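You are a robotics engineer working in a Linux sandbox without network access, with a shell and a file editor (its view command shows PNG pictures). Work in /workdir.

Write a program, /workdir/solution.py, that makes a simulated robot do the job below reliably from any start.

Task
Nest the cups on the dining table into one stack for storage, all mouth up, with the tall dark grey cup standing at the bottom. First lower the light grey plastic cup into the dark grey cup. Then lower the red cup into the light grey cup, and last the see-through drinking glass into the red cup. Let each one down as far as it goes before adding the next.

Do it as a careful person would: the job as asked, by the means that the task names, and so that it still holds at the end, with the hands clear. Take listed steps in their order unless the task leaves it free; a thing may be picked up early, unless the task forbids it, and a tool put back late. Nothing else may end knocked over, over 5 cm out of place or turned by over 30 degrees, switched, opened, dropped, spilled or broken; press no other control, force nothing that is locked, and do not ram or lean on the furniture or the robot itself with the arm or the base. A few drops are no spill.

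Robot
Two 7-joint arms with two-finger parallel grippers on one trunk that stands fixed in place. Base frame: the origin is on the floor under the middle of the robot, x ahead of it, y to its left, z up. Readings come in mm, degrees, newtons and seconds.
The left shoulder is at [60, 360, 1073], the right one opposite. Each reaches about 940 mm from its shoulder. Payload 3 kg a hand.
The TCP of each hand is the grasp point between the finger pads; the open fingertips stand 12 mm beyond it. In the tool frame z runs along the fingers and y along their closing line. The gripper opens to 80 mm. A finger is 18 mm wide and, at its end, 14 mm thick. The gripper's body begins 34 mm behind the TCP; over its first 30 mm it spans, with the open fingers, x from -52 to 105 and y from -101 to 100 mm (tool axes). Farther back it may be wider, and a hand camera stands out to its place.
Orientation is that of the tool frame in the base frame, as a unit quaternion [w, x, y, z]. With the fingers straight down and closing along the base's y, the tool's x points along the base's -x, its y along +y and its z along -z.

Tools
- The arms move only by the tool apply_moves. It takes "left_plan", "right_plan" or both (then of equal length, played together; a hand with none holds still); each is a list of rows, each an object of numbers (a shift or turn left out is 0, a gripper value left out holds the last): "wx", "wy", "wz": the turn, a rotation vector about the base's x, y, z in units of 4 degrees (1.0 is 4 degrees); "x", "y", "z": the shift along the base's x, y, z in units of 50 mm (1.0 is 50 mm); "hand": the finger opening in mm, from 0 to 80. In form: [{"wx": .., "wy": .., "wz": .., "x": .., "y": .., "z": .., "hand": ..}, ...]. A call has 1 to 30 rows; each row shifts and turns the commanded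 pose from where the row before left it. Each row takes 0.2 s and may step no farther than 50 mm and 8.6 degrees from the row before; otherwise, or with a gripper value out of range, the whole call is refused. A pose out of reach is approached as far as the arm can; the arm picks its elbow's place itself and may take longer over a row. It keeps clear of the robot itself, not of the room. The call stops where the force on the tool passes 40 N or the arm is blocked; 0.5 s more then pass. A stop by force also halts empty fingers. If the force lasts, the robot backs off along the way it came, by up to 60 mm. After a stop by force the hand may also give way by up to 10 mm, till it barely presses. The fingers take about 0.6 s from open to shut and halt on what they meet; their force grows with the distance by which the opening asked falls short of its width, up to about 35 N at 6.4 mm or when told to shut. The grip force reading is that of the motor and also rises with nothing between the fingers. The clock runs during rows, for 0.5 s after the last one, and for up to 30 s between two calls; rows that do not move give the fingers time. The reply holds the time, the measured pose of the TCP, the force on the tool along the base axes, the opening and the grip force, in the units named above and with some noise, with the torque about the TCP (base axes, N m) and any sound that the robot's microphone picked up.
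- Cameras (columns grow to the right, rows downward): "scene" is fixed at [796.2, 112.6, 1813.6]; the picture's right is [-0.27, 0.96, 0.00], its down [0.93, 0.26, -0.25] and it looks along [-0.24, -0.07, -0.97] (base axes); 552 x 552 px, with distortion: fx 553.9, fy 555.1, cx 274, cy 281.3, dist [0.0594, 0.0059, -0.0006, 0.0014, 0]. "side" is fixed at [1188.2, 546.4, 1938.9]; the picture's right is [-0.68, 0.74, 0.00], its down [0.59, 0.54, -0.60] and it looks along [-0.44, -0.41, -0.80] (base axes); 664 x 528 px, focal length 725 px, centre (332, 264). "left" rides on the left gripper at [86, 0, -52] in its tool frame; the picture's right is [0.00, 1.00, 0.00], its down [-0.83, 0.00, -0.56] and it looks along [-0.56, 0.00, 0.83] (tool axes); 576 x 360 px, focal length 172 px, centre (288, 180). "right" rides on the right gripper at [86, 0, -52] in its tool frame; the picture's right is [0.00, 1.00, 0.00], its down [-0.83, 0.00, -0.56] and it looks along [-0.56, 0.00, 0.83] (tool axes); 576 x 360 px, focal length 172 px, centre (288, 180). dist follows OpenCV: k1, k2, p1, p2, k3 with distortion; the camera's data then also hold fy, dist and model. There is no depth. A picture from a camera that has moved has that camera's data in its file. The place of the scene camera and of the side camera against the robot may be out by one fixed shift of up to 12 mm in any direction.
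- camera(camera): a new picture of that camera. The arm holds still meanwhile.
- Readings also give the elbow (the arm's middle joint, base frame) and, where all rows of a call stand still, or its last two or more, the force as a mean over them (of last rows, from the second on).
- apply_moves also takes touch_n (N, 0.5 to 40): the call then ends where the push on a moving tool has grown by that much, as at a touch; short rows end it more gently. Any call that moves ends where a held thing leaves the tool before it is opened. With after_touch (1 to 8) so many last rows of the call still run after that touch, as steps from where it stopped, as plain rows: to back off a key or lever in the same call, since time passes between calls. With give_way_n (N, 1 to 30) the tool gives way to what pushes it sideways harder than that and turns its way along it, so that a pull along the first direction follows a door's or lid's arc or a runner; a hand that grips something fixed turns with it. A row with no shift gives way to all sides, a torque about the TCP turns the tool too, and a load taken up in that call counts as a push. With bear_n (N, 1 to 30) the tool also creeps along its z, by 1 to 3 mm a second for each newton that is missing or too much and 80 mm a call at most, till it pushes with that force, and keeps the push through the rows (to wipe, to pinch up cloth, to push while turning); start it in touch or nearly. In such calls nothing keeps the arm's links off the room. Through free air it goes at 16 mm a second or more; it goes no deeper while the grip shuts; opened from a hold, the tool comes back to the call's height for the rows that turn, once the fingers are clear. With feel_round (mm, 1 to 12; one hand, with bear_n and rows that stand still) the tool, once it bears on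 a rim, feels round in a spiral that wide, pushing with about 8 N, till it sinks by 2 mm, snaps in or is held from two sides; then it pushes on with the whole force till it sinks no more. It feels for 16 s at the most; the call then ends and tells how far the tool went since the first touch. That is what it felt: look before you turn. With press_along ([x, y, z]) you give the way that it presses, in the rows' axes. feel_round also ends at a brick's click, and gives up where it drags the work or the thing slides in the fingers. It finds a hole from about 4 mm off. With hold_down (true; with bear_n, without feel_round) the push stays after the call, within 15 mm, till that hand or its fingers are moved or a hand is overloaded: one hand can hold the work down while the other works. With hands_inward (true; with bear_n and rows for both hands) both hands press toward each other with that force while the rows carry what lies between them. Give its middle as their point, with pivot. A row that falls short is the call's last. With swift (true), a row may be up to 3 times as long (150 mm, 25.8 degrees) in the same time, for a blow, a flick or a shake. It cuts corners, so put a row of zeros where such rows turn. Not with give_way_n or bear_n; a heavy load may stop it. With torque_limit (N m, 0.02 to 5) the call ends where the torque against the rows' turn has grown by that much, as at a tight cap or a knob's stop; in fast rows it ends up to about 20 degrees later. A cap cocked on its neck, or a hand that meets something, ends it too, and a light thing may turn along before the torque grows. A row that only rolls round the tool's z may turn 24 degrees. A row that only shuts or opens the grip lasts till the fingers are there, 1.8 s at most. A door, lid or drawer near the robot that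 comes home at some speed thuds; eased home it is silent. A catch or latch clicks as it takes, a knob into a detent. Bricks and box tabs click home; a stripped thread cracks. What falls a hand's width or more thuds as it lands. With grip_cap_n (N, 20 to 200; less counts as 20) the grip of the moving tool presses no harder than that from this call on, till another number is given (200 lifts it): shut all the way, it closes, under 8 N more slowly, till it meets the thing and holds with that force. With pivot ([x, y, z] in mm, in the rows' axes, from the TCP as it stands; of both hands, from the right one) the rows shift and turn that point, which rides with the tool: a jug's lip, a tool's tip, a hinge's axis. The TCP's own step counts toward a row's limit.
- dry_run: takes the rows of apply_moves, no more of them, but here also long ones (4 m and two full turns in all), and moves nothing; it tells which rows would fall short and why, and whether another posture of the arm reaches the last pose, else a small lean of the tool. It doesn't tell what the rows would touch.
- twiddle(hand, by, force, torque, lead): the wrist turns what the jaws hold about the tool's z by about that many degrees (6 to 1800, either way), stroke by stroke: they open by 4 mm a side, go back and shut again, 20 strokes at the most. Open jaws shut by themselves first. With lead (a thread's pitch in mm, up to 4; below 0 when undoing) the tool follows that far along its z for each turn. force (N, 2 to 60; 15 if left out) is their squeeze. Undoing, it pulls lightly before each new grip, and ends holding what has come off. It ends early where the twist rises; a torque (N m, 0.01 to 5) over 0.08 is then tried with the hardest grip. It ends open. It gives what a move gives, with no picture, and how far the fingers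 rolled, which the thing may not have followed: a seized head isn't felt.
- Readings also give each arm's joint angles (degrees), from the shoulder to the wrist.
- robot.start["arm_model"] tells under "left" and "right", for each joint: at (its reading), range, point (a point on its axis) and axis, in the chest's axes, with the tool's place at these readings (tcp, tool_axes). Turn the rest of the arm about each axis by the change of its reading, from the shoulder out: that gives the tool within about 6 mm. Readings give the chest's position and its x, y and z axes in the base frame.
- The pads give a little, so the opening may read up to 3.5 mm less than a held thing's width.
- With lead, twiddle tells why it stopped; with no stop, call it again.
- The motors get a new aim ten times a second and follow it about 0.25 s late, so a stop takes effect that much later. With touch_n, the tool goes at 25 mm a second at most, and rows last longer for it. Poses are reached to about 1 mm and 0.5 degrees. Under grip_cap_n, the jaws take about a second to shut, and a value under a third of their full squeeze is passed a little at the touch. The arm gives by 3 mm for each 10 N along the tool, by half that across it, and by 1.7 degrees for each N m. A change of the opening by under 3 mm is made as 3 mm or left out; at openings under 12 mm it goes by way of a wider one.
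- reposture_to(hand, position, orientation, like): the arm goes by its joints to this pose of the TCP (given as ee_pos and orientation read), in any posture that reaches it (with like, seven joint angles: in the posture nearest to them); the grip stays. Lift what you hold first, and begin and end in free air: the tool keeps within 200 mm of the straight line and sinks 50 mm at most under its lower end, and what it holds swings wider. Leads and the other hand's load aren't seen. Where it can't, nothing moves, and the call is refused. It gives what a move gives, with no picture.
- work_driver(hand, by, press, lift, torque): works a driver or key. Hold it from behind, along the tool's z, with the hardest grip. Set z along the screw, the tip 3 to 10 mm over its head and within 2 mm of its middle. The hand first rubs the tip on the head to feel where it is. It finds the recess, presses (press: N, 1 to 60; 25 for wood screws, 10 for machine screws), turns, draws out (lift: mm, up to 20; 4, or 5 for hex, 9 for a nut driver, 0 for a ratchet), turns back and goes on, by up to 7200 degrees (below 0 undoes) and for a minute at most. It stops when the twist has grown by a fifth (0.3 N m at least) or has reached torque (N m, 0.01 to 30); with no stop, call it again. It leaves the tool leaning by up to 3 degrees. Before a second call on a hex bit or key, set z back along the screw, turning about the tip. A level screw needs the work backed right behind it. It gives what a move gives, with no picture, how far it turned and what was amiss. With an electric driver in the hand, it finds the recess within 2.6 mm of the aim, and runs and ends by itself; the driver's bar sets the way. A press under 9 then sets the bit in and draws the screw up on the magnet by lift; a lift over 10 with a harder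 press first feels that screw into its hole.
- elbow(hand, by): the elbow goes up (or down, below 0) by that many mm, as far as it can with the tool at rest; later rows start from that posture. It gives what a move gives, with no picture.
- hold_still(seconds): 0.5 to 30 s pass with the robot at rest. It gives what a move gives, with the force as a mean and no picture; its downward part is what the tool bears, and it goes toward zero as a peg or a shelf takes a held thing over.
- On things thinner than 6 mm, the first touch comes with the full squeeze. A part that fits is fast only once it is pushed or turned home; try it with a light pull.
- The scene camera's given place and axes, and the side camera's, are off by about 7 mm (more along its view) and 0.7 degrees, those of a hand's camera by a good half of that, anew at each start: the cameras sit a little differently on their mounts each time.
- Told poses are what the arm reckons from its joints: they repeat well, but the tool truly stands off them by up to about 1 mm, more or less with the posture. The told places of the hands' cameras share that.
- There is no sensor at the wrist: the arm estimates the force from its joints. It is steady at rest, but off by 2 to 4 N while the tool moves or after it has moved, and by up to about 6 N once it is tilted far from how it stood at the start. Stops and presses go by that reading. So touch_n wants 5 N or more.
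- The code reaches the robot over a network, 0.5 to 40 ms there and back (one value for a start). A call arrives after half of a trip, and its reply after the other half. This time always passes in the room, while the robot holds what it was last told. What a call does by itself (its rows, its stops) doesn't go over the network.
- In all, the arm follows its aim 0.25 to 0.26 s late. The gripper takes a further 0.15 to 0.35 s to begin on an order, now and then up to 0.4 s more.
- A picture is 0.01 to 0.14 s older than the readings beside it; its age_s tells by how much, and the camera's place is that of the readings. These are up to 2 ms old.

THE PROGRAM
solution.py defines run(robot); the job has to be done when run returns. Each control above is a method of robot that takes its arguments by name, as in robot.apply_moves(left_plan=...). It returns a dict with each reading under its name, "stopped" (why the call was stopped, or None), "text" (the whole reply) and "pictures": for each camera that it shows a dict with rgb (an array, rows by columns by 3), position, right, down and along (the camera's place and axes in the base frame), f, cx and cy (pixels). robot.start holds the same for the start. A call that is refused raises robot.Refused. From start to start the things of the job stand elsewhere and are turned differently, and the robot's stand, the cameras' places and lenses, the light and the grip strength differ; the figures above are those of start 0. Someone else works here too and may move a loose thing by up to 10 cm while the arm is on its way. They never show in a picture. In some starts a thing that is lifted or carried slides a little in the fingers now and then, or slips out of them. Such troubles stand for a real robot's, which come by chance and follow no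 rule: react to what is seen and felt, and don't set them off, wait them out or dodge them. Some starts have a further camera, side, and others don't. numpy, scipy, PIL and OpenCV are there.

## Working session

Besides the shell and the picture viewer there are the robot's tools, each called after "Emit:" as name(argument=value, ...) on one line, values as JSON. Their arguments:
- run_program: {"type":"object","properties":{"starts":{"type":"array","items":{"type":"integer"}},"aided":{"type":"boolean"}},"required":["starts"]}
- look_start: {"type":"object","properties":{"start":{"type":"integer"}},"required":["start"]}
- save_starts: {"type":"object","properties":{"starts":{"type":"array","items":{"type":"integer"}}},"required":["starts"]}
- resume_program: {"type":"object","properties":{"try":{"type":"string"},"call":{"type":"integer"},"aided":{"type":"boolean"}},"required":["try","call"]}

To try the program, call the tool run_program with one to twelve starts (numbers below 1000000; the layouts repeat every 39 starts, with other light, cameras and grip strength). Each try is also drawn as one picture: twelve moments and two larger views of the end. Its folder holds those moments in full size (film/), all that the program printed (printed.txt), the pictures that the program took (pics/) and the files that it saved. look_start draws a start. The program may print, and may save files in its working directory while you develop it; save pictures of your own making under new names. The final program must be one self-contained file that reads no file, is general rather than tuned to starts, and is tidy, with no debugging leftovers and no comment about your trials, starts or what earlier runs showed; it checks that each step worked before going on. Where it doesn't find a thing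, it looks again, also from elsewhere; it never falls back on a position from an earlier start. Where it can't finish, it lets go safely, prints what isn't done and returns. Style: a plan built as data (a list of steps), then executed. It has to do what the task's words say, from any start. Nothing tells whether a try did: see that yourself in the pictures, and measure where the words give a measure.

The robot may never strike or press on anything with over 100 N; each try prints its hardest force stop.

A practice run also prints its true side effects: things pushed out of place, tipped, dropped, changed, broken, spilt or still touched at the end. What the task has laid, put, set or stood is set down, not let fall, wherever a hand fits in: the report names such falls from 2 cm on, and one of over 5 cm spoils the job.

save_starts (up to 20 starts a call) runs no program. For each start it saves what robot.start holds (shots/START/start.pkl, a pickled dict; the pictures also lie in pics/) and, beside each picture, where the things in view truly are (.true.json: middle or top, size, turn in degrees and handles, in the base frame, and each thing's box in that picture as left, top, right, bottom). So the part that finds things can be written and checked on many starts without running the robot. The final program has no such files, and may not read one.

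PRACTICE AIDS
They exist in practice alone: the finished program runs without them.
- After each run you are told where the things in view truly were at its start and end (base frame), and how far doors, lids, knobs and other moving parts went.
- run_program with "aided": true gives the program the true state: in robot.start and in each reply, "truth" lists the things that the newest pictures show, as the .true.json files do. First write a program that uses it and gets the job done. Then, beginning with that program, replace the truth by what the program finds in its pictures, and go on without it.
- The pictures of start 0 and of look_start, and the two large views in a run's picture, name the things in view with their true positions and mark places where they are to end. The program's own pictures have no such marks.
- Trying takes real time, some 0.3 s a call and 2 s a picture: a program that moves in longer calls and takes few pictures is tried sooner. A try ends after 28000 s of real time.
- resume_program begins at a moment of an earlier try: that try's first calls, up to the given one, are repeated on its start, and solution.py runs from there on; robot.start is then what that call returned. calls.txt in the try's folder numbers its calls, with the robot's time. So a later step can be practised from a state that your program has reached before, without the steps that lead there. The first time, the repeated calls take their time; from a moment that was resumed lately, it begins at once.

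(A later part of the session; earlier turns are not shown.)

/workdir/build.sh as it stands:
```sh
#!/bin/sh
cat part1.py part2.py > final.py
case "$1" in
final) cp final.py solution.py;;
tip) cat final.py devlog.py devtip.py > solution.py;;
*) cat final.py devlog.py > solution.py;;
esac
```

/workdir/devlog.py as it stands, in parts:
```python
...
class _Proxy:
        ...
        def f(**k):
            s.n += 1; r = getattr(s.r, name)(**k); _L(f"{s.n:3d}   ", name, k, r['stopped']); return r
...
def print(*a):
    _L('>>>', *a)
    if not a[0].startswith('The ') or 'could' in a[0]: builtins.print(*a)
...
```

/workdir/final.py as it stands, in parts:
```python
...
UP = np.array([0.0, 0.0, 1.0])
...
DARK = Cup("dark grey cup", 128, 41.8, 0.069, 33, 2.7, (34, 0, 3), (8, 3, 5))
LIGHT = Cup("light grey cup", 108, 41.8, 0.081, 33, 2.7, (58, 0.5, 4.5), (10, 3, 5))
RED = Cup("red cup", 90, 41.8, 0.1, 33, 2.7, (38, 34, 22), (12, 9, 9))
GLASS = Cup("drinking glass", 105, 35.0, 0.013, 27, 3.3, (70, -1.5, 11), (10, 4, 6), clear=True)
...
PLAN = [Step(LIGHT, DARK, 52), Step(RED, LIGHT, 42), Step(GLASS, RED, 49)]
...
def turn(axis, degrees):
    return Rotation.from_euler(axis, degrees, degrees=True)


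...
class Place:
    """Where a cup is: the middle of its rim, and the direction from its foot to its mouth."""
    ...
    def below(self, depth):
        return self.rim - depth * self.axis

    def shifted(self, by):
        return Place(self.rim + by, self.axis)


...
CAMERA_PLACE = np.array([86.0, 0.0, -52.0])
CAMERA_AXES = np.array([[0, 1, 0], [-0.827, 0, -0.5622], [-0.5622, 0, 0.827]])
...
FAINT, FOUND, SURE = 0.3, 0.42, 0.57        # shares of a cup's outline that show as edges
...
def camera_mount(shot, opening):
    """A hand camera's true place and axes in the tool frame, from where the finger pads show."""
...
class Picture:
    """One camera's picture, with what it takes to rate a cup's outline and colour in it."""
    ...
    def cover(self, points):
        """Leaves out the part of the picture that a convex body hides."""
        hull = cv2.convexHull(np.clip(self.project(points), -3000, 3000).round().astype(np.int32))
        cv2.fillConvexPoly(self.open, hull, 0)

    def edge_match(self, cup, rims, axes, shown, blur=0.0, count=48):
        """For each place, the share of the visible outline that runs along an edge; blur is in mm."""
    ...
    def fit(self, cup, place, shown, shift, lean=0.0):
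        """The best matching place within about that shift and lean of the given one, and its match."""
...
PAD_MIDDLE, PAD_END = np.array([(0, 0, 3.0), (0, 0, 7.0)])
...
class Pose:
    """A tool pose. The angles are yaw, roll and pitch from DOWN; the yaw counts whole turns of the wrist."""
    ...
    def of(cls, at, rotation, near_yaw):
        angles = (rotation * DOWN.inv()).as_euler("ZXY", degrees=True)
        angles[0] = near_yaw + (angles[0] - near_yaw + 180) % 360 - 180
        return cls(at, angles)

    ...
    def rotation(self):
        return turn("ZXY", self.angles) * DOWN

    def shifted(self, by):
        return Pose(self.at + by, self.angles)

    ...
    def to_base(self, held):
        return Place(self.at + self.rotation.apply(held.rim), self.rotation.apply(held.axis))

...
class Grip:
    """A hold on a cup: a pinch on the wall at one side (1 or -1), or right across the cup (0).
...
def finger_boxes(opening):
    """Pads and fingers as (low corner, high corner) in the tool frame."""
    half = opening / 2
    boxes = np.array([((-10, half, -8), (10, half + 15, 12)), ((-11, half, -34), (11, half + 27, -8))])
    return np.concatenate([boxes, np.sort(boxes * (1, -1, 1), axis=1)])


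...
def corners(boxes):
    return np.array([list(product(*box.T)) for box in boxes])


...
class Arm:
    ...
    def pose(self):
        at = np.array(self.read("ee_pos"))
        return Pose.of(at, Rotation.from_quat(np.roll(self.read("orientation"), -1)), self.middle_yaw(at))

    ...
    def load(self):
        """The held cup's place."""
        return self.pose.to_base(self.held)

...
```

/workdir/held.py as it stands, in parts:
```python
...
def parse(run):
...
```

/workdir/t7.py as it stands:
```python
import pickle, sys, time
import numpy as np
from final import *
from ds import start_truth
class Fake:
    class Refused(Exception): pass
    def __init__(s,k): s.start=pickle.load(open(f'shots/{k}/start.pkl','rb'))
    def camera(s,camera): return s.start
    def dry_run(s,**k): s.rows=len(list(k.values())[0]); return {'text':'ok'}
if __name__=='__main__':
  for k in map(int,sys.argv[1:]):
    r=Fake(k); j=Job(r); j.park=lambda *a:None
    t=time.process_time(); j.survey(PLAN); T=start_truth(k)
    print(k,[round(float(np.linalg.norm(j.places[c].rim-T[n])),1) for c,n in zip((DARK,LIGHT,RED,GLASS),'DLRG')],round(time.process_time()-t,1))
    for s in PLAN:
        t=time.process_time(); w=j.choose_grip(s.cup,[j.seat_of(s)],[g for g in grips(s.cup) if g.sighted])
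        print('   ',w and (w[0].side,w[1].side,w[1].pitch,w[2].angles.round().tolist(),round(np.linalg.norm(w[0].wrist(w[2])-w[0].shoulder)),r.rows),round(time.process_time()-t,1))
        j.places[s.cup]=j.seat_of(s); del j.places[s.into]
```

```bash
cd /workdir && cat held.py devlog.py devtip.py lg.sh t9.py; ls runs
```

```text
import re,glob,numpy as np,pickle
def parse(run):
    files=[f[:-4] for f in sorted(glob.glob(run+'/pics/*.png')) if '/000_' not in f]
    out=[]; grip=None; op={}; tag=''; take=0; last={}
    for l in open(run+'/log.txt'):
        w=l.split()
        if len(w)>3 and w[2] in('l','r'):
            op[w[2]]=float(l.split(']')[2].split()[0]); tag=w[3]
            if tag=='take/set_fingers': take+=1; tcp=np.array(eval(re.findall(r'\[[^\]]*\]',l)[0])); taken=dict(last)
        if w and w[0]=='choose' and w[1]!='None': grip=(int(w[2][4:]),int(w[3][5:]))
        if w and w[0]=='follow' and w[-2]!='None':
            m=re.search(r'P(\[[^\]]*\])t([\d.]+)(?:h(-?\d+))?',l); last=dict(cup=w[1],rim=np.array(eval(m[1])),tilt=float(m[2]),h=float(m[3] or 0))
        if len(w)>1 and w[1].startswith('look#'):
            k=int(w[1][5:]); cam=w[2]
            T={m[0]:(np.array(eval(m[1]),float)+.5,int(m[2])) for m in re.findall(r'([LDRG])(\[[^\]]*\])t(\d+)',l)}
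        if w and w[0]=='held':
            m=re.search(r'P(\[[^\]]*\])t([\d.]+)(?:h(-?\d+))?',l); c={'light':'L','red':'R','drinking':'G','dark':'D'}[taken['cup']]
            out.append(dict(run=run,k=k,file=files[k-1],cam=cam,cup=c,grip=grip,op=op[cam[0]],tag=tag,take=take,rim=np.array(eval(m[1])),tilt=float(m[2]),bite=float(w[-1]),truth=T.get(c)))
    return out
if __name__=='__main__':
    import sys
    D=[d for p in sys.argv[1:] for r in sorted(glob.glob(f'runs/{p}*')) for d in parse(r)]
    D=[d for d in D if d['truth'] is not None]; print(len(D))
    for d in D:
        e=d['rim']-d['truth'][0]
        if np.linalg.norm(e[:2])>3.5+d['truth'][1] or abs(e[2])>3.5 or abs(d['tilt']-d['truth'][1])>2: print(d['run'][5:],d['k'],d['cup'],d['grip'],d['tag'][:22],e.round(),d['tilt'],d['truth'][1],d['bite'])


# ======== DEV ONLY
import builtins, time, traceback
_log = None
def _L(*a):
    builtins.print(*a, file=_log, flush=True)
def _fmt(v):
    if isinstance(v, Place): return f"P{v.rim.round(1).tolist()}t{v.tilt:.1f}" + (f"h{np.degrees(np.arctan2(v.axis[1], v.axis[0])):.0f}" if v.tilt > 3 else "")
    if isinstance(v, Pose): return f"@{v.at.round().tolist()}{v.angles.round().tolist()}"
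    if isinstance(v, tuple) and len(v) == 3: return f"{v[0].side} side{v[1].side} pitch{v[1].pitch} {_fmt(v[2])} stretch {np.linalg.norm(v[0].wrist(v[2])-v[0].shoulder):.0f}"
    if isinstance(v, tuple): return ' '.join(map(_fmt, v))
    return str(v)
def _truth(r):
    s = ''
    for t in r.get('truth', []):
        if 'size' in t and ('cup' in t['name'] or 'glass' in t['name']):
            h = round(max(t['size'])); k = {128: 'D', 108: 'L', 90: 'R', 105: 'G'}.get(h, '?')
            s += f" {k}{[int(v) for v in np.array(t['centre']) + UP * h / 2]}t{t['tilt']}" if t['tilt'] < 20 else f" {k}mid{t['centre']}t{t['tilt']}"
    return s
class _Proxy:
    def __init__(s, robot): s.r = robot; s.start = robot.start; s.Refused = robot.Refused; s.n = 0; s.pics = 0
    def apply_moves(s, **k):
        s.n += 1
        r = s.r.apply_moves(**k); a = 'left' if 'left_plan' in k else 'right'
        extra = [l for l in r['text'].split('\n') if not l.startswith(('left', 'right', 'chest', 'time')) and 'stopped' not in l]
        st = traceback.extract_stack(); tag = '/'.join(f.name for f in st if f.name not in ('play','apply_moves','run','_run','execute','advance','w','<genexpr>') and 'solution' in f.filename)
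        _L(f"{s.n:3d} {r['time_s']:6.1f}", a[0], tag, r[a + '_ee_pos'], r[a + '_ft_force'], r[a + '_opening'], ('TOUCH' if 'as much as' in (r['stopped'] or '') else (r['stopped'] or '')[:110]), extra or '')
        return r
    def camera(s, **k):
        s.n += 1; s.pics += 1; r = s.r.camera(**k); t = _truth(r); _L(f"{s.n:3d}    look#{s.pics}", k['camera'], t); return r
    def dry_run(s, **k):
        s.n += 1; r = s.r.dry_run(**k); _L(f"{s.n:3d}    dry", len(list(k.values())[0]), r['text'][:260].replace('\n', ' ')); return r
    def __getattr__(s, name):
        def f(**k):
            s.n += 1; r = getattr(s.r, name)(**k); _L(f"{s.n:3d}   ", name, k, r['stopped']); return r
        return f
def _wrap(cls, name, after):
    f = getattr(cls, name)
    def w(self, *a, **k):
        t = time.process_time(); out = f(self, *a, **k); after(self, out, time.process_time() - t, *a); return out
    setattr(cls, name, w)
_wrap(Job, 'follow', lambda s, o, t, cup, *a: _L('         follow', cup.name, None if o is None else round(o, 1), _fmt(s.places[cup])))
_wrap(Job, 'choose_put', lambda s, o, t, *a: _L('         put', _fmt(o), f'{t:.1f}s'))
_wrap(Job, 'choose_grip', lambda s, o, t, *a: _L('         choose', _fmt(o), f'{t:.1f}s'))
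_wrap(Job, 'survey', lambda s, o, t, *a: _L('         survey', {c.name[0:4]: _fmt(p) for c, p in s.places.items()}, f'{t:.1f}s'))
_wrap(Job, 'let_down', lambda s, o, t, *a: _L('         excess', round(o, 1)))
_wrap(Arm, 'look', lambda s, o, t, *a: s.grip and _L('         held', _fmt(s.pose.to_base(s.held)), 'bite', round((s.held.rim - PAD_MIDDLE) @ s.held.axis, 1)))
_wrap(Picture, 'search', lambda s, o, t, cup, postures, area, *a: area is not WORK_AREA and _L('           sc', [round(float(x[0]), 2) for x in o]))
import sys
_wrap(Picture, 'fit', lambda s, o, t, cup, *a: sys._getframe(2).f_code.co_name == 'line_up' and _L('         over', _fmt(o[0]), round(o[1], 2)))
_sight = sight
def sight(pictures, cup, postures):
    o = _sight(pictures, cup, postures)
    _L('           sight', cup.name, len(postures), [(round(float(s), 2), _fmt(p)) for s, _, p in sorted(o, key=lambda x: -x[0])[:1] + [x for x in sorted(o, key=lambda x: -x[0]) if np.linalg.norm(x[2].rim - max(o, key=lambda x: x[0])[2].rim) > 40][:1]])
    return o
def print(*a):
    _L('>>>', *a)
    if not a[0].startswith('The ') or 'could' in a[0]: builtins.print(*a)
_run = run
def run(robot):
    global _log
    _log = open('log.txt', 'w')
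    try: _run(_Proxy(robot))
    except Exception: _L(traceback.format_exc()); raise

def _run(robot):
    rng = np.random.default_rng(int(abs(sum(robot.start['left_ee_pos'])) * 10) + SALT)
    k = int(rng.choice(WHICH)); cup = PLAN[k].cup
    job = Job(robot); job.survey(PLAN)
    if k: job.execute(PLAN[:k])
    place = job.places[cup]; ob = job.obstacles(cup)
    for _ in range(40):
        heading = rng.uniform(-180, 180); d = turn('z', heading).apply([1, 0, 0])
        if min(flat_distance(place.rim + d * s, ob).min() for s in (60, 120)) < 45 or (d[0] + d[1] < -0.5 and abs(place.rim[1]) < 200): continue
        axis = d * np.sin(0.66) + UP * np.cos(0.66)
        goal = Place(np.r_[place.rim[:2] + 10 * d[:2], TABLE_TOP + 24] + axis * cup.height, axis)
        if job.choose_grip(cup, [goal], [g for g in grips(cup) if g.sighted]): break
    builtins.print('tip', cup.name, round(heading)); _L('TIP', cup.name, heading)
    job.seat_of = lambda step: goal
    try:
        job.take(cup, PLAN[k]); del job.seat_of
        arm = job.carrier; grip = arm.grip
        put = job.choose_put(arm, [goal])[0]; job.travel(arm, put, 25)
        arm.set_fingers(grip.opening); arm.move(arm.pose.shifted(axis * 50), pace=30); job.rise(arm)
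    except Setback as e: _L(e)
    job.__dict__.pop('seat_of', None)
    _L('TIPPED'); job.survey(PLAN[k:])
    undone = job.execute(PLAN[k:]); job.clear_away(); builtins.print('undone', len(undone))
SALT, WHICH = 0, [0, 1, 2]
#!/bin/sh
# lg.sh run pattern lines : condensed log from the first match on
grep -v -e ' sc \[' -e 'dry .*every row' -e 'park/travel' -e 'pictures_from' -e 'sight .*\[\]' runs/$1/log.txt | sed -n "/$2/,\$p" | sed -e 's/; the commanded.*//' -e 's/take\/approach\/travel/tat/' -e 's/ [LDRG]\[[^]]*\]t0//g' | head -${3:-60} | cut -c1-200
import sys, glob, time
from final import *
from dev import load
from mont import sheet
def pics(run, names):
    out=[]
    mounts={s:camera_mount(load(f'{run}/pics/000_{s}'),80) for s in ('left','right')}
    for n in names:
        f=glob.glob(f'{run}/pics/{n:03d}_*.png')[0][:-4]; shot=load(f); cam=f.split('_')[-1]
        if cam in mounts:
            A=np.array([shot['right'],shot['down'],shot['along']]); R=Rotation.from_matrix(A.T@CAMERA_AXES); at=shot['position']-R.apply(CAMERA_PLACE)
            p=Picture(shot,at+R.apply(mounts[cam][0]),R.apply(mounts[cam][1]))
        else: p=Picture(shot)
        p.name=f.split('/')[-1]; out.append(p)
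    return out
def crop(p,cup,place,half=50,z=5,draw=True):
    c=p.project(place.below(cup.height/2)); x0,y0=int(c[0]-half),int(c[1]-half)
    im=cv2.copyMakeBorder(p.shot['rgb'],400,400,400,400,0)[y0+400:y0+400+2*half,x0+400:x0+400+2*half]
    if im.shape[:2]!=(2*half,2*half): im=np.zeros((2*half,2*half,3),np.uint8)
    im=cv2.resize(im,None,fx=z,fy=z,interpolation=cv2.INTER_CUBIC)
    if draw:
        pts,_,w=outline(cup,place.rim[None],place.axis[None],p.eye,cup.height,48)
        for q,ww in zip(p.project(pts[0]),w[0,:,0]):
            if ww>0.2: cv2.circle(im,(int((q[0]-x0+.5)*z),int((q[1]-y0+.5)*z)),1,(255,0,0),-1)
    return im
if __name__=='__main__':
    ims=[]
    for run,names,c,h in (('runs/007_start3',[112,113,114,115],(753,67,794),10),('runs/007_start24',[94,95,96,97],(943,-82,794),80)):
        for p in pics(run,names):
            best=None
            for hh in range(0,360,20):
                ax=turn('z',hh).apply([1,0,0.012]); pl=Place(np.array(c)+52*ax,ax)
                pl,m=p.fit(GLASS,pl,105,(4,4,0),(0,0,6))
                if best is None or m>best[0]: best=(m,pl)
            m,pl=best
            px=p.project(shell(GLASS, pl, np.array([0, 0.35, 0.7]) * 105, 7, 0.7))[None]; lab=sample(p.lab,px)[0]
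            print(p.name,round(m,2),pl.rim.round(),round(np.degrees(np.arctan2(pl.axis[1],pl.axis[0]))),p.colour_miss(GLASS,pl,np.zeros((1,3)),105).round(2),lab.mean(0).round(),lab.std(0).round(),
              [(round(s,2),q.rim.round().tolist()) for s,q in p.search(GLASS,lying_postures(GLASS),WORK_AREA)])
            ims.append(crop(p,GLASS,pl,45 if not p.exact else 30,4 if not p.exact else 6))
    sheet(ims,4,'v/s.png')
003_start0
004_start0
004_start21
004_start24
005_start1
005_start10
005_start2
005_start24
005_start3
005_start35
005_start4
005_start5
005_start6
005_start7
005_start8
005_start9
006_start2
006_start21
006_start24
006_start3
007_start2
007_start21
007_start24
007_start3
007_start31
007_start38
008_start101
008_start102
008_start103
008_start104
008_start105
008_start106
008_start107
008_start108
008_start24
008_start3
009_start110
009_start111
009_start112
009_start113
009_start114
009_start115
010_start116
010_start117
010_start118
010_start119
010_start120
010_start121
```

```bash
cd /workdir && cat dev.py | head -30; ./lg.sh 010_start117 "take/set_fingers" 70
```

```text
import json, cv2, numpy as np
def load(path):
    d=json.load(open(path+'.json')); d={k:(np.array(v) if isinstance(v,list) else v) for k,v in d.items()}
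    d['rgb']=cv2.imread(path+'.png')[...,::-1].copy(); return dsed: -e expression #1, char 21: unterminated 's' command
```

```bash
cd /workdir && export OMP_NUM_THREADS=1 OPENBLAS_NUM_THREADS=1 && python held.py 007 008 009 010; python - <<'E'
import pickle,glob
s=pickle.load(open(sorted(glob.glob('shots/*/start.pkl'))[0],'rb'))
import pprint; pprint.pprint(s['arm_model']['right'])
print(s['right_ee_pos'], s['right_elbow'])
E
```

```text
374
007_start2 27 G (0, -45) rise/move [-0. -1.  1.] 2.3 0 12.6
007_start3 11 L (1, 0) seat/let_down/feel [-1.  1. 14.] 8.2 0 40.9
007_start3 12 L (1, 0) seat/let_down/feel [-1.  1. 14.] 10.1 0 41.3
008_start101 27 G (0, -20) seat/let_down/feel [ 2. -2. -0.] 3.5 0 18.6
008_start102 20 R (1, 0) seat/let_down/feel [-1. -4. -1.] 0.6 1 22.3
008_start104 45 G (0, 30) set_down/travel/move [ 6. -1.  3.] 0.4 4 18.4
008_start104 46 G (0, 30) set_down/let_down/feel [ 5. -1.  3.] 0.0 4 18.4
008_start24 23 L (1, 30) line_up/travel/move [ 0. -1.  5.] 2.4 2 17.8
008_start3 11 L (1, 0) seat/let_down/feel [-6. -6. 13.] 7.7 0 41.8
008_start3 12 L (1, 0) seat/let_down/feel [-4. -8. 13.] 9.0 0 41.6
008_start3 13 L (1, 0) seat/let_down/feel [-1. -7. -4.] 0.7 0 19.0
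010_start116 15 L (1, 0) seat/let_down/feel [ 2.  2. -4.] 0.6 1 20.7
010_start116 35 G (0, -20) rise/move [-1. -1. -1.] 2.5 0 17.2
010_start117 9 L (1, 10) line_up/travel/move [-3. -8.  3.] 4.6 1 27.9
010_start117 10 L (1, 10) line_up/move [-3. -7.  2.] 2.0 5 27.8
010_start117 12 L (1, 10) seat/let_down/feel [-1. -4. 15.] 10.0 6 32.7
010_start117 13 L (1, 10) survey/pictures_from_n [ 15. -24.  14.] 11.9 12 39.8
010_start117 17 L (1, 10) survey/pictures_from_n [ 16. -25.  14.] 13.0 12 40.5
010_start117 21 L (1, 10) survey/pictures_from_n [ 16. -26.  15.] 12.5 12 41.8
010_start117 25 L (1, 10) survey/pictures_from_n [ 16. -28.  14.] 13.3 12 42.2
010_start117 29 L (1, 10) survey/pictures_from_n [ 16. -26.  19.] 13.2 12 45.4
010_start117 33 L (1, 10) survey/pictures_from_n [ 14. -24.  18.] 10.7 12 41.1
010_start117 37 L (1, 10) survey/pictures_from_n [ 14. -21.  20.] 11.2 12 44.3
010_start117 41 L (1, 10) survey/pictures_from_n [ 13. -19.  20.] 10.4 12 44.4
010_start117 45 L (1, 10) survey/pictures_from_n [ 12. -21.  15.] 9.7 12 38.5
010_start117 49 L (1, 10) survey/pictures_from_n [ 14. -20.  20.] 11.3 12 44.3
010_start117 53 L (1, 10) survey/pictures_from_n [ 12. -21.  15.] 11.0 12 40.1
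010_start117 57 L (1, 10) survey/pictures_from_n [ 13. -21.  22.] 11.4 12 45.9
010_start117 61 L (1, 10) survey/pictures_from_n [ 14. -21.  21.] 11.1 12 44.4
010_start117 65 L (1, 10) survey/pictures_from_n [ 13. -20.  23.] 11.0 12 46.2
010_start117 69 L (1, 10) survey/pictures_from_n [ 13. -20.  24.] 11.9 12 48.5
010_start117 73 L (1, 10) survey/pictures_from_n [ 13. -19.  22.] 10.5 12 44.5
010_start117 77 L (1, 10) survey/pictures_from_n [ 12. -17.  22.] 10.2 12 44.7
010_start117 81 L (1, 10) survey/pictures_from_n [ 13. -18.  23.] 10.2 12 44.6
010_start117 85 L (1, 10) survey/pictures_from_n [ 10. -14.  17.] 7.2 12 37.8
010_start117 89 L (1, 10) survey/pictures_from_n [ 11. -14.  20.] 8.7 12 41.1
010_start120 23 R (1, 0) seat/let_down/feel [-1. -3. -1.] 0.5 0 22.1
010_start121 27 R (1, 0) seat/let_down/feel [ 0. -4. -1.] 0.7 0 20.7
{'at': [14.52, 9.13, 4.79, 94.41, -0.81, 76.48, 19.46],
 'axis': [[0.0, 0.0, 1.0],
          [-0.2507, 0.9681, 0.0],
          [0.1537, 0.0398, 0.9873],
          [-0.3296, 0.944, 0.0133],
          [0.9169, 0.3235, -0.2337],
          [-0.3328, 0.943, -0.0004],
          [0.0002, -0.0004, -1.0]],
 'point': [[60.0, -360.0, 0.0],
           [60.0, -360.0, 0.0],
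           [108.6, -347.4, 312.0],
           [185.4, -320.4, 298.9],
           [556.1, -190.8, 289.4],
           [556.1, -190.8, 289.4],
           [639.1, -161.6, 182.4]],
 'range': [[-164.0, 164.0],
           [-99.0, 99.0],
           [-164.0, 164.0],
           [6.0, 174.0],
           [-164.0, 164.0],
           [-33.0, 179.0],
           [-209.0, 119.0]],
 'slides': [False, False, False, False, False, False, False],
 'tcp': [639.1, -161.6, 82.4],
 'tool_axes': [[-1.0, 0.0004, -0.0002],
               [0.0004, 1.0, -0.0004],
               [0.0002, -0.0004, -1.0]]}
[639.2, -161.7, 1155.2] [184.9, -320.1, 1371.9]
```

```bash
cd /workdir && export OMP_NUM_THREADS=1 OPENBLAS_NUM_THREADS=1 && cat > t14.py <<'E'
import sys,glob,pickle,time
from final import *
from dev import load
from held import parse
CUPS=dict(L=LIGHT,R=RED,G=GLASS,D=DARK)
def seqs(prefixes):
    for p in prefixes:
        for run in sorted(glob.glob(f'runs/{p}*')):
            D=parse(run); mounts={s:camera_mount(load(f'{run}/pics/000_{s}'),80) for s in ('left','right')}
            for take in sorted({d['take'] for d in D}):
                S=[d for d in D if d['take']==take and d['truth'] is not None]
                if run.endswith('117'): S=[d for d in S if d['k']<10 or d['k']>100]
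                for d in S:
                    shot=load(d['file']); A=np.array([shot['right'],shot['down'],shot['along']]); R=Rotation.from_matrix(A.T@CAMERA_AXES)
                    d['pose']=Pose.of(shot['position']-R.apply(CAMERA_PLACE),R,0); d['mount']=mounts[d['cam']]
                if S: yield S
def pic(d):
    p=Picture(load(d['file']),*d['mount'])
    for box in corners(finger_boxes(d['op'])): p.cover(box)
    return p
def shown(d):
    cup=CUPS[d['cup']]
    return next(s.proud for s in PLAN if s.cup==cup) if d['tag'].startswith('seat') else cup.height
def evaluate(method,SS,verbose=True):
    E=[]
    for S in SS:
        cup=CUPS[S[0]['cup']]; grip=Grip(cup,*S[0]['grip']); held=grip.held
        for d in S:
            held,info=method(pic(d),cup,grip,held,d['pose'],shown(d))
            pl=d['pose'].to_base(held); t,tilt=d['truth']
            c=pl.below(cup.height/2); e=c-(t-UP*cup.height/2)
            E.append((*e,pl.tilt-tilt))
            if verbose and (np.linalg.norm(e[:2])>3.5 or abs(e[2])>3.5 or abs(pl.tilt-tilt)>2): print(d['run'][5:],d['k'],d['cup'],d['grip'],d['tag'][:16],e.round(),round(pl.tilt,1),tilt,'bite',round((held.rim-PAD_MIDDLE)@held.axis,1),info)
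    E=np.array(E); print(len(E),'rms',np.sqrt((E**2).mean(0)).round(2),'max',abs(E).max(0).round(1))
def m1(p,cup,grip,last,pose,shown):
    down=-pose.rotation.inv().apply(UP)
    fits=[p.fit(cup,last.shifted(s*down),shown,(2,0.5,3),(0.5,2.5,0.5)) for s in (0,9,18,27)]
    fits=[f for f in fits if (f[0].rim-last.rim)@down>-4]
    cur=p.edge_match(cup,last.rim[None],last.axis[None],shown)[0]
    place,match=max(fits,key=lambda f:f[1]-0.003*np.linalg.norm(f[0].rim-last.rim),default=(last,0))
    return (place if match>FOUND else last),(round(cur,2),round(match,2))
if __name__=='__main__':
    try: SS=pickle.load(open('/tmp/SS.pkl','rb'))
    except Exception:
        SS=list(seqs(['007','008','009','010'])); pickle.dump(SS,open('/tmp/SS.pkl','wb'))
    t=time.time(); evaluate(globals()[sys.argv[1]],SS); print(time.time()-t)
E
./build.sh final; python t14.py m1
```

```text
010_start116 35 G (0, -20) rise/move [-4. -1. -0.] 2.4 0 bite 17.3 (np.float64(0.47), np.float64(0.55))
010_start117 9 L (1, 10) line_up/travel/m [-1. -3. -1.] 0.2 1 bite 21.0 (np.float64(0.52), np.float64(0.53))
351 rms [0.93 0.97 1.17 0.56] max [3.8 3.3 3.2 2.4]
106.96711301803589
```

```bash
cd /workdir && export OMP_NUM_THREADS=1 OPENBLAS_NUM_THREADS=1 && cat > t15.py <<'E'
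from t14 import *
SS=pickle.load(open('/tmp/SS.pkl','rb'))
rng=np.random.default_rng(int(sys.argv[1])); out=[]
for S in SS[int(sys.argv[1])::2]:
    cup=CUPS[S[0]['cup']]; grip=Grip(cup,*S[0]['grip']); held=grip.held
    for d in S:
        p=pic(d); held,info=m1(p,cup,grip,held,d['pose'],shown(d))
        down=-d['pose'].rotation.inv().apply(UP); s=rng.uniform(4,16); a=rng.normal()*3
        R=turn('y',a); wrong=Place(R.apply(held.rim-s*down),R.apply(held.axis))
        h2,info2=m1(p,cup,grip,wrong,d['pose'],shown(d))
        e=np.linalg.norm(h2.rim-held.rim); ang=np.degrees(np.arccos(min(1,h2.axis@held.axis)))
        out.append((d['cup'],info[1],e,ang))
        if e>3 or ang>2: print(d['run'][5:],d['k'],d['cup'],d['grip'],d['tag'][:16],round(s),round(a,1),'->',round(e,1),round(ang,1),*map(float,info+info2))
for c in 'LRG':
    a=np.array([o[1:] for o in out if o[0]==c]); print(c,len(a),np.percentile(a[:,0],[0,5,50]).round(2))
E
python t15.py 0 > /tmp/a0 & python t15.py 1 > /tmp/a1; wait; cat /tmp/a0 /tmp/a1
```

```text
007_start24 8 L (1, 0) rise/move 12 0.7 -> 12.4 1.6 0.33 0.61 0.18 0.6
007_start24 9 L (1, 0) line_up/travel/m 12 -0.6 -> 11.7 1.6 0.65 0.67 0.05 0.64
008_start3 9 L (1, 0) line_up/travel/m 16 -3.8 -> 16.1 0.8 0.55 0.6 0.05 0.59
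009_start111 35 G (0, -20) seat/let_down/fe 14 -9.3 -> 2.7 3.8 0.64 0.66 0.29 0.5
010_start117 8 L (1, 10) rise/move 10 1.7 -> 14.2 1.4 0.3 0.54 0.2 0.59
010_start117 9 L (1, 10) line_up/travel/m 16 -6.1 -> 13.4 2.6 0.52 0.53 0.01 0.59
L 70 [0.53 0.59 0.69]
R 60 [0.59 0.64 0.72]
G 48 [0.5  0.52 0.67]
008_start102 8 L (1, 0) rise/move 15 -1.3 -> 12.9 2.2 0.23 0.64 0.07 0.62
008_start102 26 G (0, -45) line_up/travel/m 8 1.4 -> 0.6 2.1 0.73 0.76 0.1 0.77
008_start104 45 G (0, 30) set_down/travel/ 6 0.0 -> 5.5 0.0 0.3 0.41 0.09 0.41
008_start104 46 G (0, 30) set_down/let_dow 9 1.4 -> 9.0 1.4 0.32 0.38 0.13 0.38
008_start24 23 L (1, 30) line_up/travel/m 10 0.5 -> 3.8 0.7 0.17 0.74 0.13 0.83
008_start24 41 G (0, -45) line_up/travel/m 8 8.6 -> 0.6 2.3 0.14 0.93 0.2 0.92
010_start121 47 G (0, 10) line_up/travel/m 10 0.8 -> 12.1 1.7 0.51 0.5 0.3 0.49
010_start121 48 G (0, 10) line_up/travel/m 10 1.8 -> 11.8 2.6 0.48 0.49 0.3 0.55
L 64 [0.6  0.62 0.71]
R 58 [0.66 0.68 0.72]
G 51 [0.38 0.48 0.64]
```

```bash
cd /workdir && ./lg.sh 010_start117 "take.set_fingers" 48
```

```text
 15   29.9 l take/set_fingers [748.1, 41.1, 850.1] [-0.7, 0.3, -0.9] 2.9  
 16   31.9 l rise/move [747.6, 41.2, 1015.3] [-0.6, 0.9, -1.6] 2.9  
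 17    look#8 left  L[715, 23, 1034]t1
         held P[714.9, 20.7, 1033.7]t0.5 bite 21.0
         put @[607.0, 98.0, 922.0][-62.0, -4.0, -11.0] P[573.9, 78.9, 940.0]t0.0 0.0s
 19   33.9 l line_up/travel/move [631.1, 55.0, 1008.7] [-0.6, -0.4, -1.7] 2.9  
 20    look#9 left  L[598, 38, 1027]t1
         held P[595.2, 30.4, 1030.8]t4.6h-114 bite 27.9
         follow dark grey cup 2.3 P[574.2, 76.6, 888.0]t0.0
 21   35.8 l line_up/move [609.1, 99.3, 983.4] [-2.2, 0.5, -1.2] 2.9  
 22    look#10 left  L[575, 80, 1004]t5
         held P[572.7, 73.6, 1007.0]t2.0 bite 27.8
         over P[574.4, 77.1, 888.0]t0.0 0.66
 23   37.1 l line_up/move [610.5, 101.4, 976.3] [-0.4, 0.3, -0.7] 2.9  
 24   38.6 l line_up/feel [610.5, 102.4, 956.5] [-0.7, -0.7, -0.5] 2.9  
 25   40.2 l seat/let_down/feel [610.9, 102.7, 934.6] [-0.2, 0.0, 0.8] 2.9  
 26   41.5 l seat/let_down/feel [611.0, 102.3, 932.9] [-0.3, 0.1, -1.0] 2.9 TOUCH 
 27    look#11 left  L[576, 82, 955]t7 D[574, 77, 889]t3
         held P[575.7, 78.0, 954.4]t6.4h63 bite 20.1
         excess 14.4
 28   42.9 l seat/move [610.6, 102.2, 946.4] [0.7, 0.4, -1.9] 2.9  
 29   44.5 l seat/move [617.2, 89.8, 947.0] [-1.6, 0.0, -1.7] 2.9  
 30   45.4 l seat/let_down/feel [616.9, 89.8, 937.0] [-1.1, -0.2, -2.1] 2.9  
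 31   47.0 l seat/let_down/feel [617.6, 89.9, 932.8] [-0.6, 0.2, -1.2] 2.9 TOUCH 
 32    look#12 left  L[578, 81, 955]t6 D[575, 77, 889]t2
         held P[577.8, 77.3, 970.3]t10.0h24 bite 32.7
         excess 30.3
>>> Setback: the light grey cup sticks high in the dark grey cup.
 36    look#13 left  L[401, 501, 1196]t12 D[389, 515, 1132]t15
         held P[416.2, 477.8, 1210.8]t11.9h-41 bite 39.8
 37    look#14 right  L[401, 501, 1196]t12 D[389, 515, 1132]t15
 38    look#15 scene  L[401, 501, 1196]t12 D[389, 515, 1132]t15
 39    look#16 side  L[401, 501, 1196]t12 D[389, 515, 1132]t15
           sight red cup 1 [(1.45, 'P[801.6, 238.5, 850.0]t0.0')]
           sight dark grey cup 24 [(0.18, 'P[860.5, -428.9, 801.8]t86.1h57'), (0.16, 'P[839.1, -531.5, 801.8]t86.1h-133')]
 43    look#17 left  L[401, 500, 1196]t12 D[389, 513, 1133]t15
         held P[417.2, 475.2, 1210.2]t13.0h-43 bite 40.5
 44    look#18 right  L[401, 500, 1196]t12 D[389, 513, 1133]t15
 45    look#19 scene  L[401, 500, 1196]t12 D[389, 513, 1133]t15
 46    look#20 side  L[401, 500, 1196]t12 D[389, 513, 1133]t15
           sight red cup 1 [(0.96, 'P[800.7, 232.5, 850.0]t0.0')]
           sight dark grey cup 24 [(0.15, 'P[1033.1, -491.8, 801.8]t86.1h-51'), (0.14, 'P[940.4, -369.5, 801.8]t86.1h48')]
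 50    look#21 left  L[400, 500, 1197]t12 D[388, 514, 1133]t15
         held P[416.3, 474.1, 1212.8]t12.5h-42 bite 41.8
 51    look#22 right  L[400, 500, 1197]t12 D[388, 514, 1133]t15
 52    look#23 scene  L[400, 500, 1197]t12 D[388, 514, 1133]t15
 53    look#24 side  L[400, 500, 1197]t12 D[388, 514, 1133]t15
           sight red cup 1 [(0.96, 'P[800.7, 232.5, 850.0]t0.0')]
```

```bash
cd /workdir && grep -n -i "blocked" runs/010_start119/log.txt | head -5 | cut -c1-200; ./lg.sh 010_start119 "TIPPED" 75
```

```text
211:118  205.8 r set_down/let_down/feel [756.2, 25.0, 817.9] [-0.2, 0.5, -1.5] 67.8 stopped in row 13 (right hand): the arm was blocked (forearm on something outside); the commanded pose is now  ['the
212:>>> Setback: stopped in row 13 (right hand): the arm was blocked (forearm on something outside); the commanded pose is now the measured one.
237:134  238.7 r set_down/let_down/feel [755.6, 25.9, 818.9] [-0.2, 1.7, -1.2] 67.8 stopped in row 12 (right hand): the arm was blocked (forearm on something outside); the commanded pose is now  ['the
238:>>> Setback: stopped in row 12 (right hand): the arm was blocked (forearm on something outside); the commanded pose is now the measured one.
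263:150  272.7 r set_down/let_down/feel [755.6, 25.2, 817.7] [-1.1, -0.5, -1.7] 67.8 stopped in row 12 (right hand): the arm was blocked (forearm on something outside); the commanded pose is now  ['th
TIPPED
 96    look#25 left  Gmid[848.0, -17.0, 794.0]t89
 97    look#26 right  Gmid[848.0, -17.0, 794.0]t89
 98    look#27 scene  Gmid[848.0, -17.0, 794.0]t89
 99    look#28 side  Gmid[848.0, -17.0, 794.0]t89
           sight drinking glass 1 [(0.2, 'P[947.7, 202.8, 1030.9]t0.0'), (0.19, 'P[989.9, 248.6, 1030.9]t0.0')]
           sight red cup 1 [(1.81, 'P[590.4, 126.9, 981.9]t0.0')]
           sight drinking glass 24 [(0.88, 'P[823.4, 29.3, 795.0]t89.3h115'), (0.79, 'P[867.3, -61.9, 795.0]t89.3h-63')]
         survey {'red ': 'P[590.4, 126.9, 981.9]t0.0', 'drin': 'P[823.4, 29.3, 795.0]t89.3h115'} 14.6s
         choose None 0.2s
         choose None 0.4s
         choose None 0.5s
         choose None 0.5s
         choose right side0 pitch-95 @[851.0, -36.0, 801.0][-65.0, 23.0, 6.0] stretch 705 0.6s
102  170.2 r tat/move [826.0, -57.2, 1062.1] [-0.5, 0.8, 0.2] 80.1  
103    look#29 right  Gmid[848.0, -17.0, 794.0]t89
         follow drinking glass 2.8 P[824.4, 31.9, 795.0]t89.3h116
         follow red cup None P[590.4, 126.9, 981.9]t0.0
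104  173.1 r take/approach/move [826.8, -54.5, 876.0] [-0.8, 0.8, -1.8] 80.1  
105    look#30 right  Gmid[848.0, -17.0, 794.0]t89
         follow drinking glass 1.8 P[823.8, 30.9, 793.6]t91.4h116
106  174.6 r take/approach/move [835.4, -45.6, 852.5] [-0.2, 1.2, -0.6] 80.1  
107    look#31 right  Gmid[848.0, -17.0, 794.0]t89
         follow drinking glass 2.5 P[823.5, 33.0, 794.8]t91.8h116
108  177.9 r take/feel [851.2, -32.0, 803.4] [0.8, -1.2, -0.1] 80.1  
109  179.5 r take/set_fingers [851.3, -31.8, 803.4] [0.4, -0.1, 0.1] 67.8  
110  182.6 r rise/move [837.0, -37.6, 1105.1] [0.1, 0.8, -1.7] 67.8  
111    look#32 right  Gmid[834.0, -22.0, 1096.0]t89
         held P[810.2, 24.8, 1096.5]t88.6h117 bite 67.5
         put None 0.0s
         put None 0.1s
         put None 0.1s
         put @[750.0, 23.0, 805.0][60.0, -6.0, 2.0] P[717.3, -36.7, 795.0]t89.3h-120 0.1s
113  193.6 r set_down/travel/move [612.9, -81.5, 1107.7] [-0.3, 0.9, -0.7] 67.8  
114  199.5 r set_down/travel/move [749.1, 23.3, 870.7] [-1.2, 0.8, 0.9] 67.8  
115    look#33 right  Gmid[743.0, 10.0, 860.0]t90
         held P[716.3, -36.1, 860.2]t89.2h-120 bite 67.6
116  200.8 r set_down/move [750.2, 22.6, 860.8] [0.1, 0.5, -0.8] 67.8  
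117  202.8 r set_down/let_down/feel [750.2, 22.5, 822.5] [0.9, 1.0, -1.0] 67.8  
118  205.8 r set_down/let_down/feel [756.2, 25.0, 817.9] [-0.2, 0.5, -1.5] 67.8 stopped in row 13 (right hand): the arm was blocked (forearm on something outside)
>>> Setback: stopped in row 13 (right hand): the arm was blocked (forearm on something outside)
122    look#34 left  Gmid[407.0, -534.0, 1169.0]t92
123    look#35 right  Gmid[407.0, -534.0, 1169.0]t92
         held P[357.3, -552.5, 1167.2]t91.3h-160 bite 67.5
124    look#36 scene  Gmid[407.0, -534.0, 1169.0]t92
125    look#37 side  Gmid[407.0, -534.0, 1169.0]t92
           sight red cup 1 [(1.79, 'P[585.7, 121.7, 981.9]t0.0')]
         survey {'red ': 'P[585.7, 121.7, 981.9]t0.0', 'drin': 'P[823.5, 33.0, 794.8]t91.8h116'} 3.0s
126    look#38 right  Gmid[407.0, -534.0, 1169.0]t92
         held P[357.2, -552.4, 1167.2]t91.3h-160 bite 67.6
         put None 0.0s
         put None 0.1s
         put None 0.1s
         put @[750.0, 23.0, 806.0][60.0, -6.0, 2.0] P[717.3, -36.7, 795.0]t89.3h-120 0.1s
128  229.7 r set_down/travel/move [729.2, 9.6, 1083.5] [-0.8, 1.4, -2.4] 67.8  ['hardest press of base, trunk or arm so far: 43 N', 'stops so far: 1']
129  232.0 r set_down/travel/move [751.5, 23.7, 871.4] [0.0, 3.5, -0.6] 67.8  ['hardest press of base, trunk or arm so far: 43 N', 'stops so far: 1']
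130  232.7 r set_down/travel/move [750.0, 21.8, 869.8] [0.7, 1.9, -2.4] 67.8  ['hardest press of base, trunk or arm so far: 43 N', 'stops so far: 1']
131    look#39 right  Gmid[744.0, 8.0, 859.0]t91
         held P[717.3, -37.6, 859.2]t89.2h-120 bite 67.6
132  233.8 r set_down/move [749.8, 23.1, 860.7] [-0.2, 1.4, -0.2] 67.8  ['hardest press of base, trunk or arm so far: 43 N', 'stops so far: 1']
133  235.8 r set_down/let_down/feel [749.8, 22.7, 823.5] [0.3, 0.6, -0.6] 67.8  ['hardest press of base, trunk or arm so far: 43 N', 'stops so far: 1']
134  238.7 r set_down/let_down/feel [755.6, 25.9, 818.9] [-0.2, 1.7, -1.2] 67.8 stopped in row 12 (right hand): the arm was blocked (forearm on something outside)
>>> Setback: stopped in row 12 (right hand): the arm was blocked (forearm on something outside)
139    look#40 left  Gmid[407.0, -535.0, 1169.0]t92
140    look#41 right  Gmid[407.0, -535.0, 1169.0]t92
         held P[356.9, -552.8, 1167.6]t91.2h-160 bite 67.6
141    look#42 scene  Gmid[407.0, -535.0, 1169.0]t92
142    look#43 side  Gmid[407.0, -535.0, 1169.0]t92
           sight red cup 1 [(1.81, 'P[586.4, 121.4, 981.9]t0.0')]
         survey {'red ': 'P[586.4, 121.4, 981.9]t0.0', 'drin': 'P[823.5, 33.0, 794.8]t91.8h116'} 3.1s
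143    look#44 right  Gmid[407.0, -535.0, 1169.0]t92
         held P[356.9, -552.8, 1167.6]t91.3h-160 bite 67.6
         put None 0.0s
         put None 0.1s
         put None 0.1s
```

View /workdir/start0/pics/000_side.png

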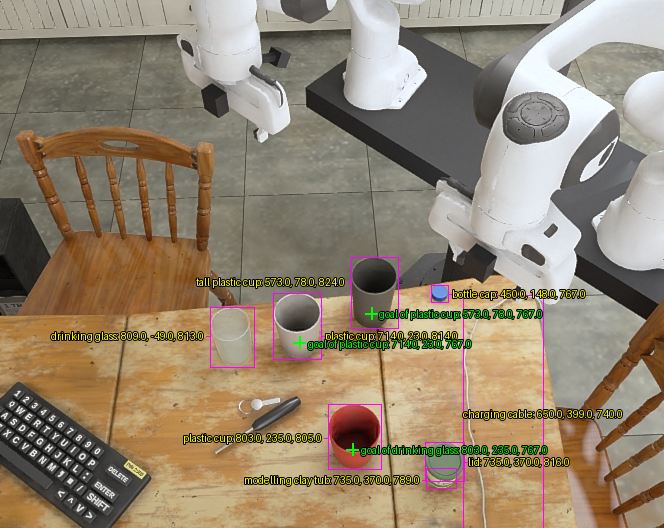

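```bash
cd /workdir && ls runs/010_start119 runs/010_start119/film; cat t12.py
```

```text
runs/010_start119:
calls.txt
film
film.png
log.txt
pics
printed.txt
solution.py

runs/010_start119/film:
00_0s.png
01_31s.png
02_50s.png
03_73s.png
04_102s.png
05_125s.png
06_165s.png
07_199s.png
08_245s.png
09_283s.png
10_316s.png
11_386s.png
from t7 import *
import collections
part=int(sys.argv[1]); res=collections.Counter()
for k in range(part,39,2):
  T=start_truth(k); rng=np.random.default_rng(k)
  for i,step in enumerate(PLAN):
    j=Job(Fake(k)); j.park=lambda *a:None
    j.places={c:Place(T[n],UP) for c,n in zip((DARK,LIGHT,RED,GLASS),'DLRG')}; spots=[p.rim for p in j.places.values()]
    for s in PLAN[:i]: j.places[s.cup]=j.seat_of(s); del j.places[s.into]
    cup=step.cup
    if cup==RED: continue
    home=j.places[cup].rim; n=0
    for _ in range(30):
        h=rng.integers(24); p=lying(cup,home)[h]; p=p.shifted(turn('z',rng.normal()*15).apply(p.axis*(1,1,0))*rng.uniform(70,160)); j.places[cup]=p
        if flat_distance(bulk(cup,p)[:,None],j.obstacles(cup)).min()<3: continue
        j.spots=spots+[p.below(cup.height/2)]
        w=j.choose_grip(cup,[j.seat_of(step)],[g for g in grips(cup) if g.sighted]); tag='N'
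        if not w:
            for tag,beds in zip(('S','S2','L','L2'),j.rests(cup)):
                w=j.choose_grip(cup,beds,grips(cup))
                if w: break
        if not w:
            takes=[g.pitch for a in j.arms for g in grips(cup) if j.poses_at(p,a,g,g.held)]
            D=min(flat_distance(p.below(cup.height/2),a.shoulder) for a in j.arms)
            tag='nobed' if takes else 'far' if D>850 else 'crowd'
            print(k,cup.name[:5],tag,h*15,round(D),len(beds),takes,round(flat_distance(bulk(cup,p)[:,None],j.obstacles(cup)).min()))
        res[cup.name[:5],tag]+=1; n+=1
        if n==4: break
print(sorted(res.items()))
```

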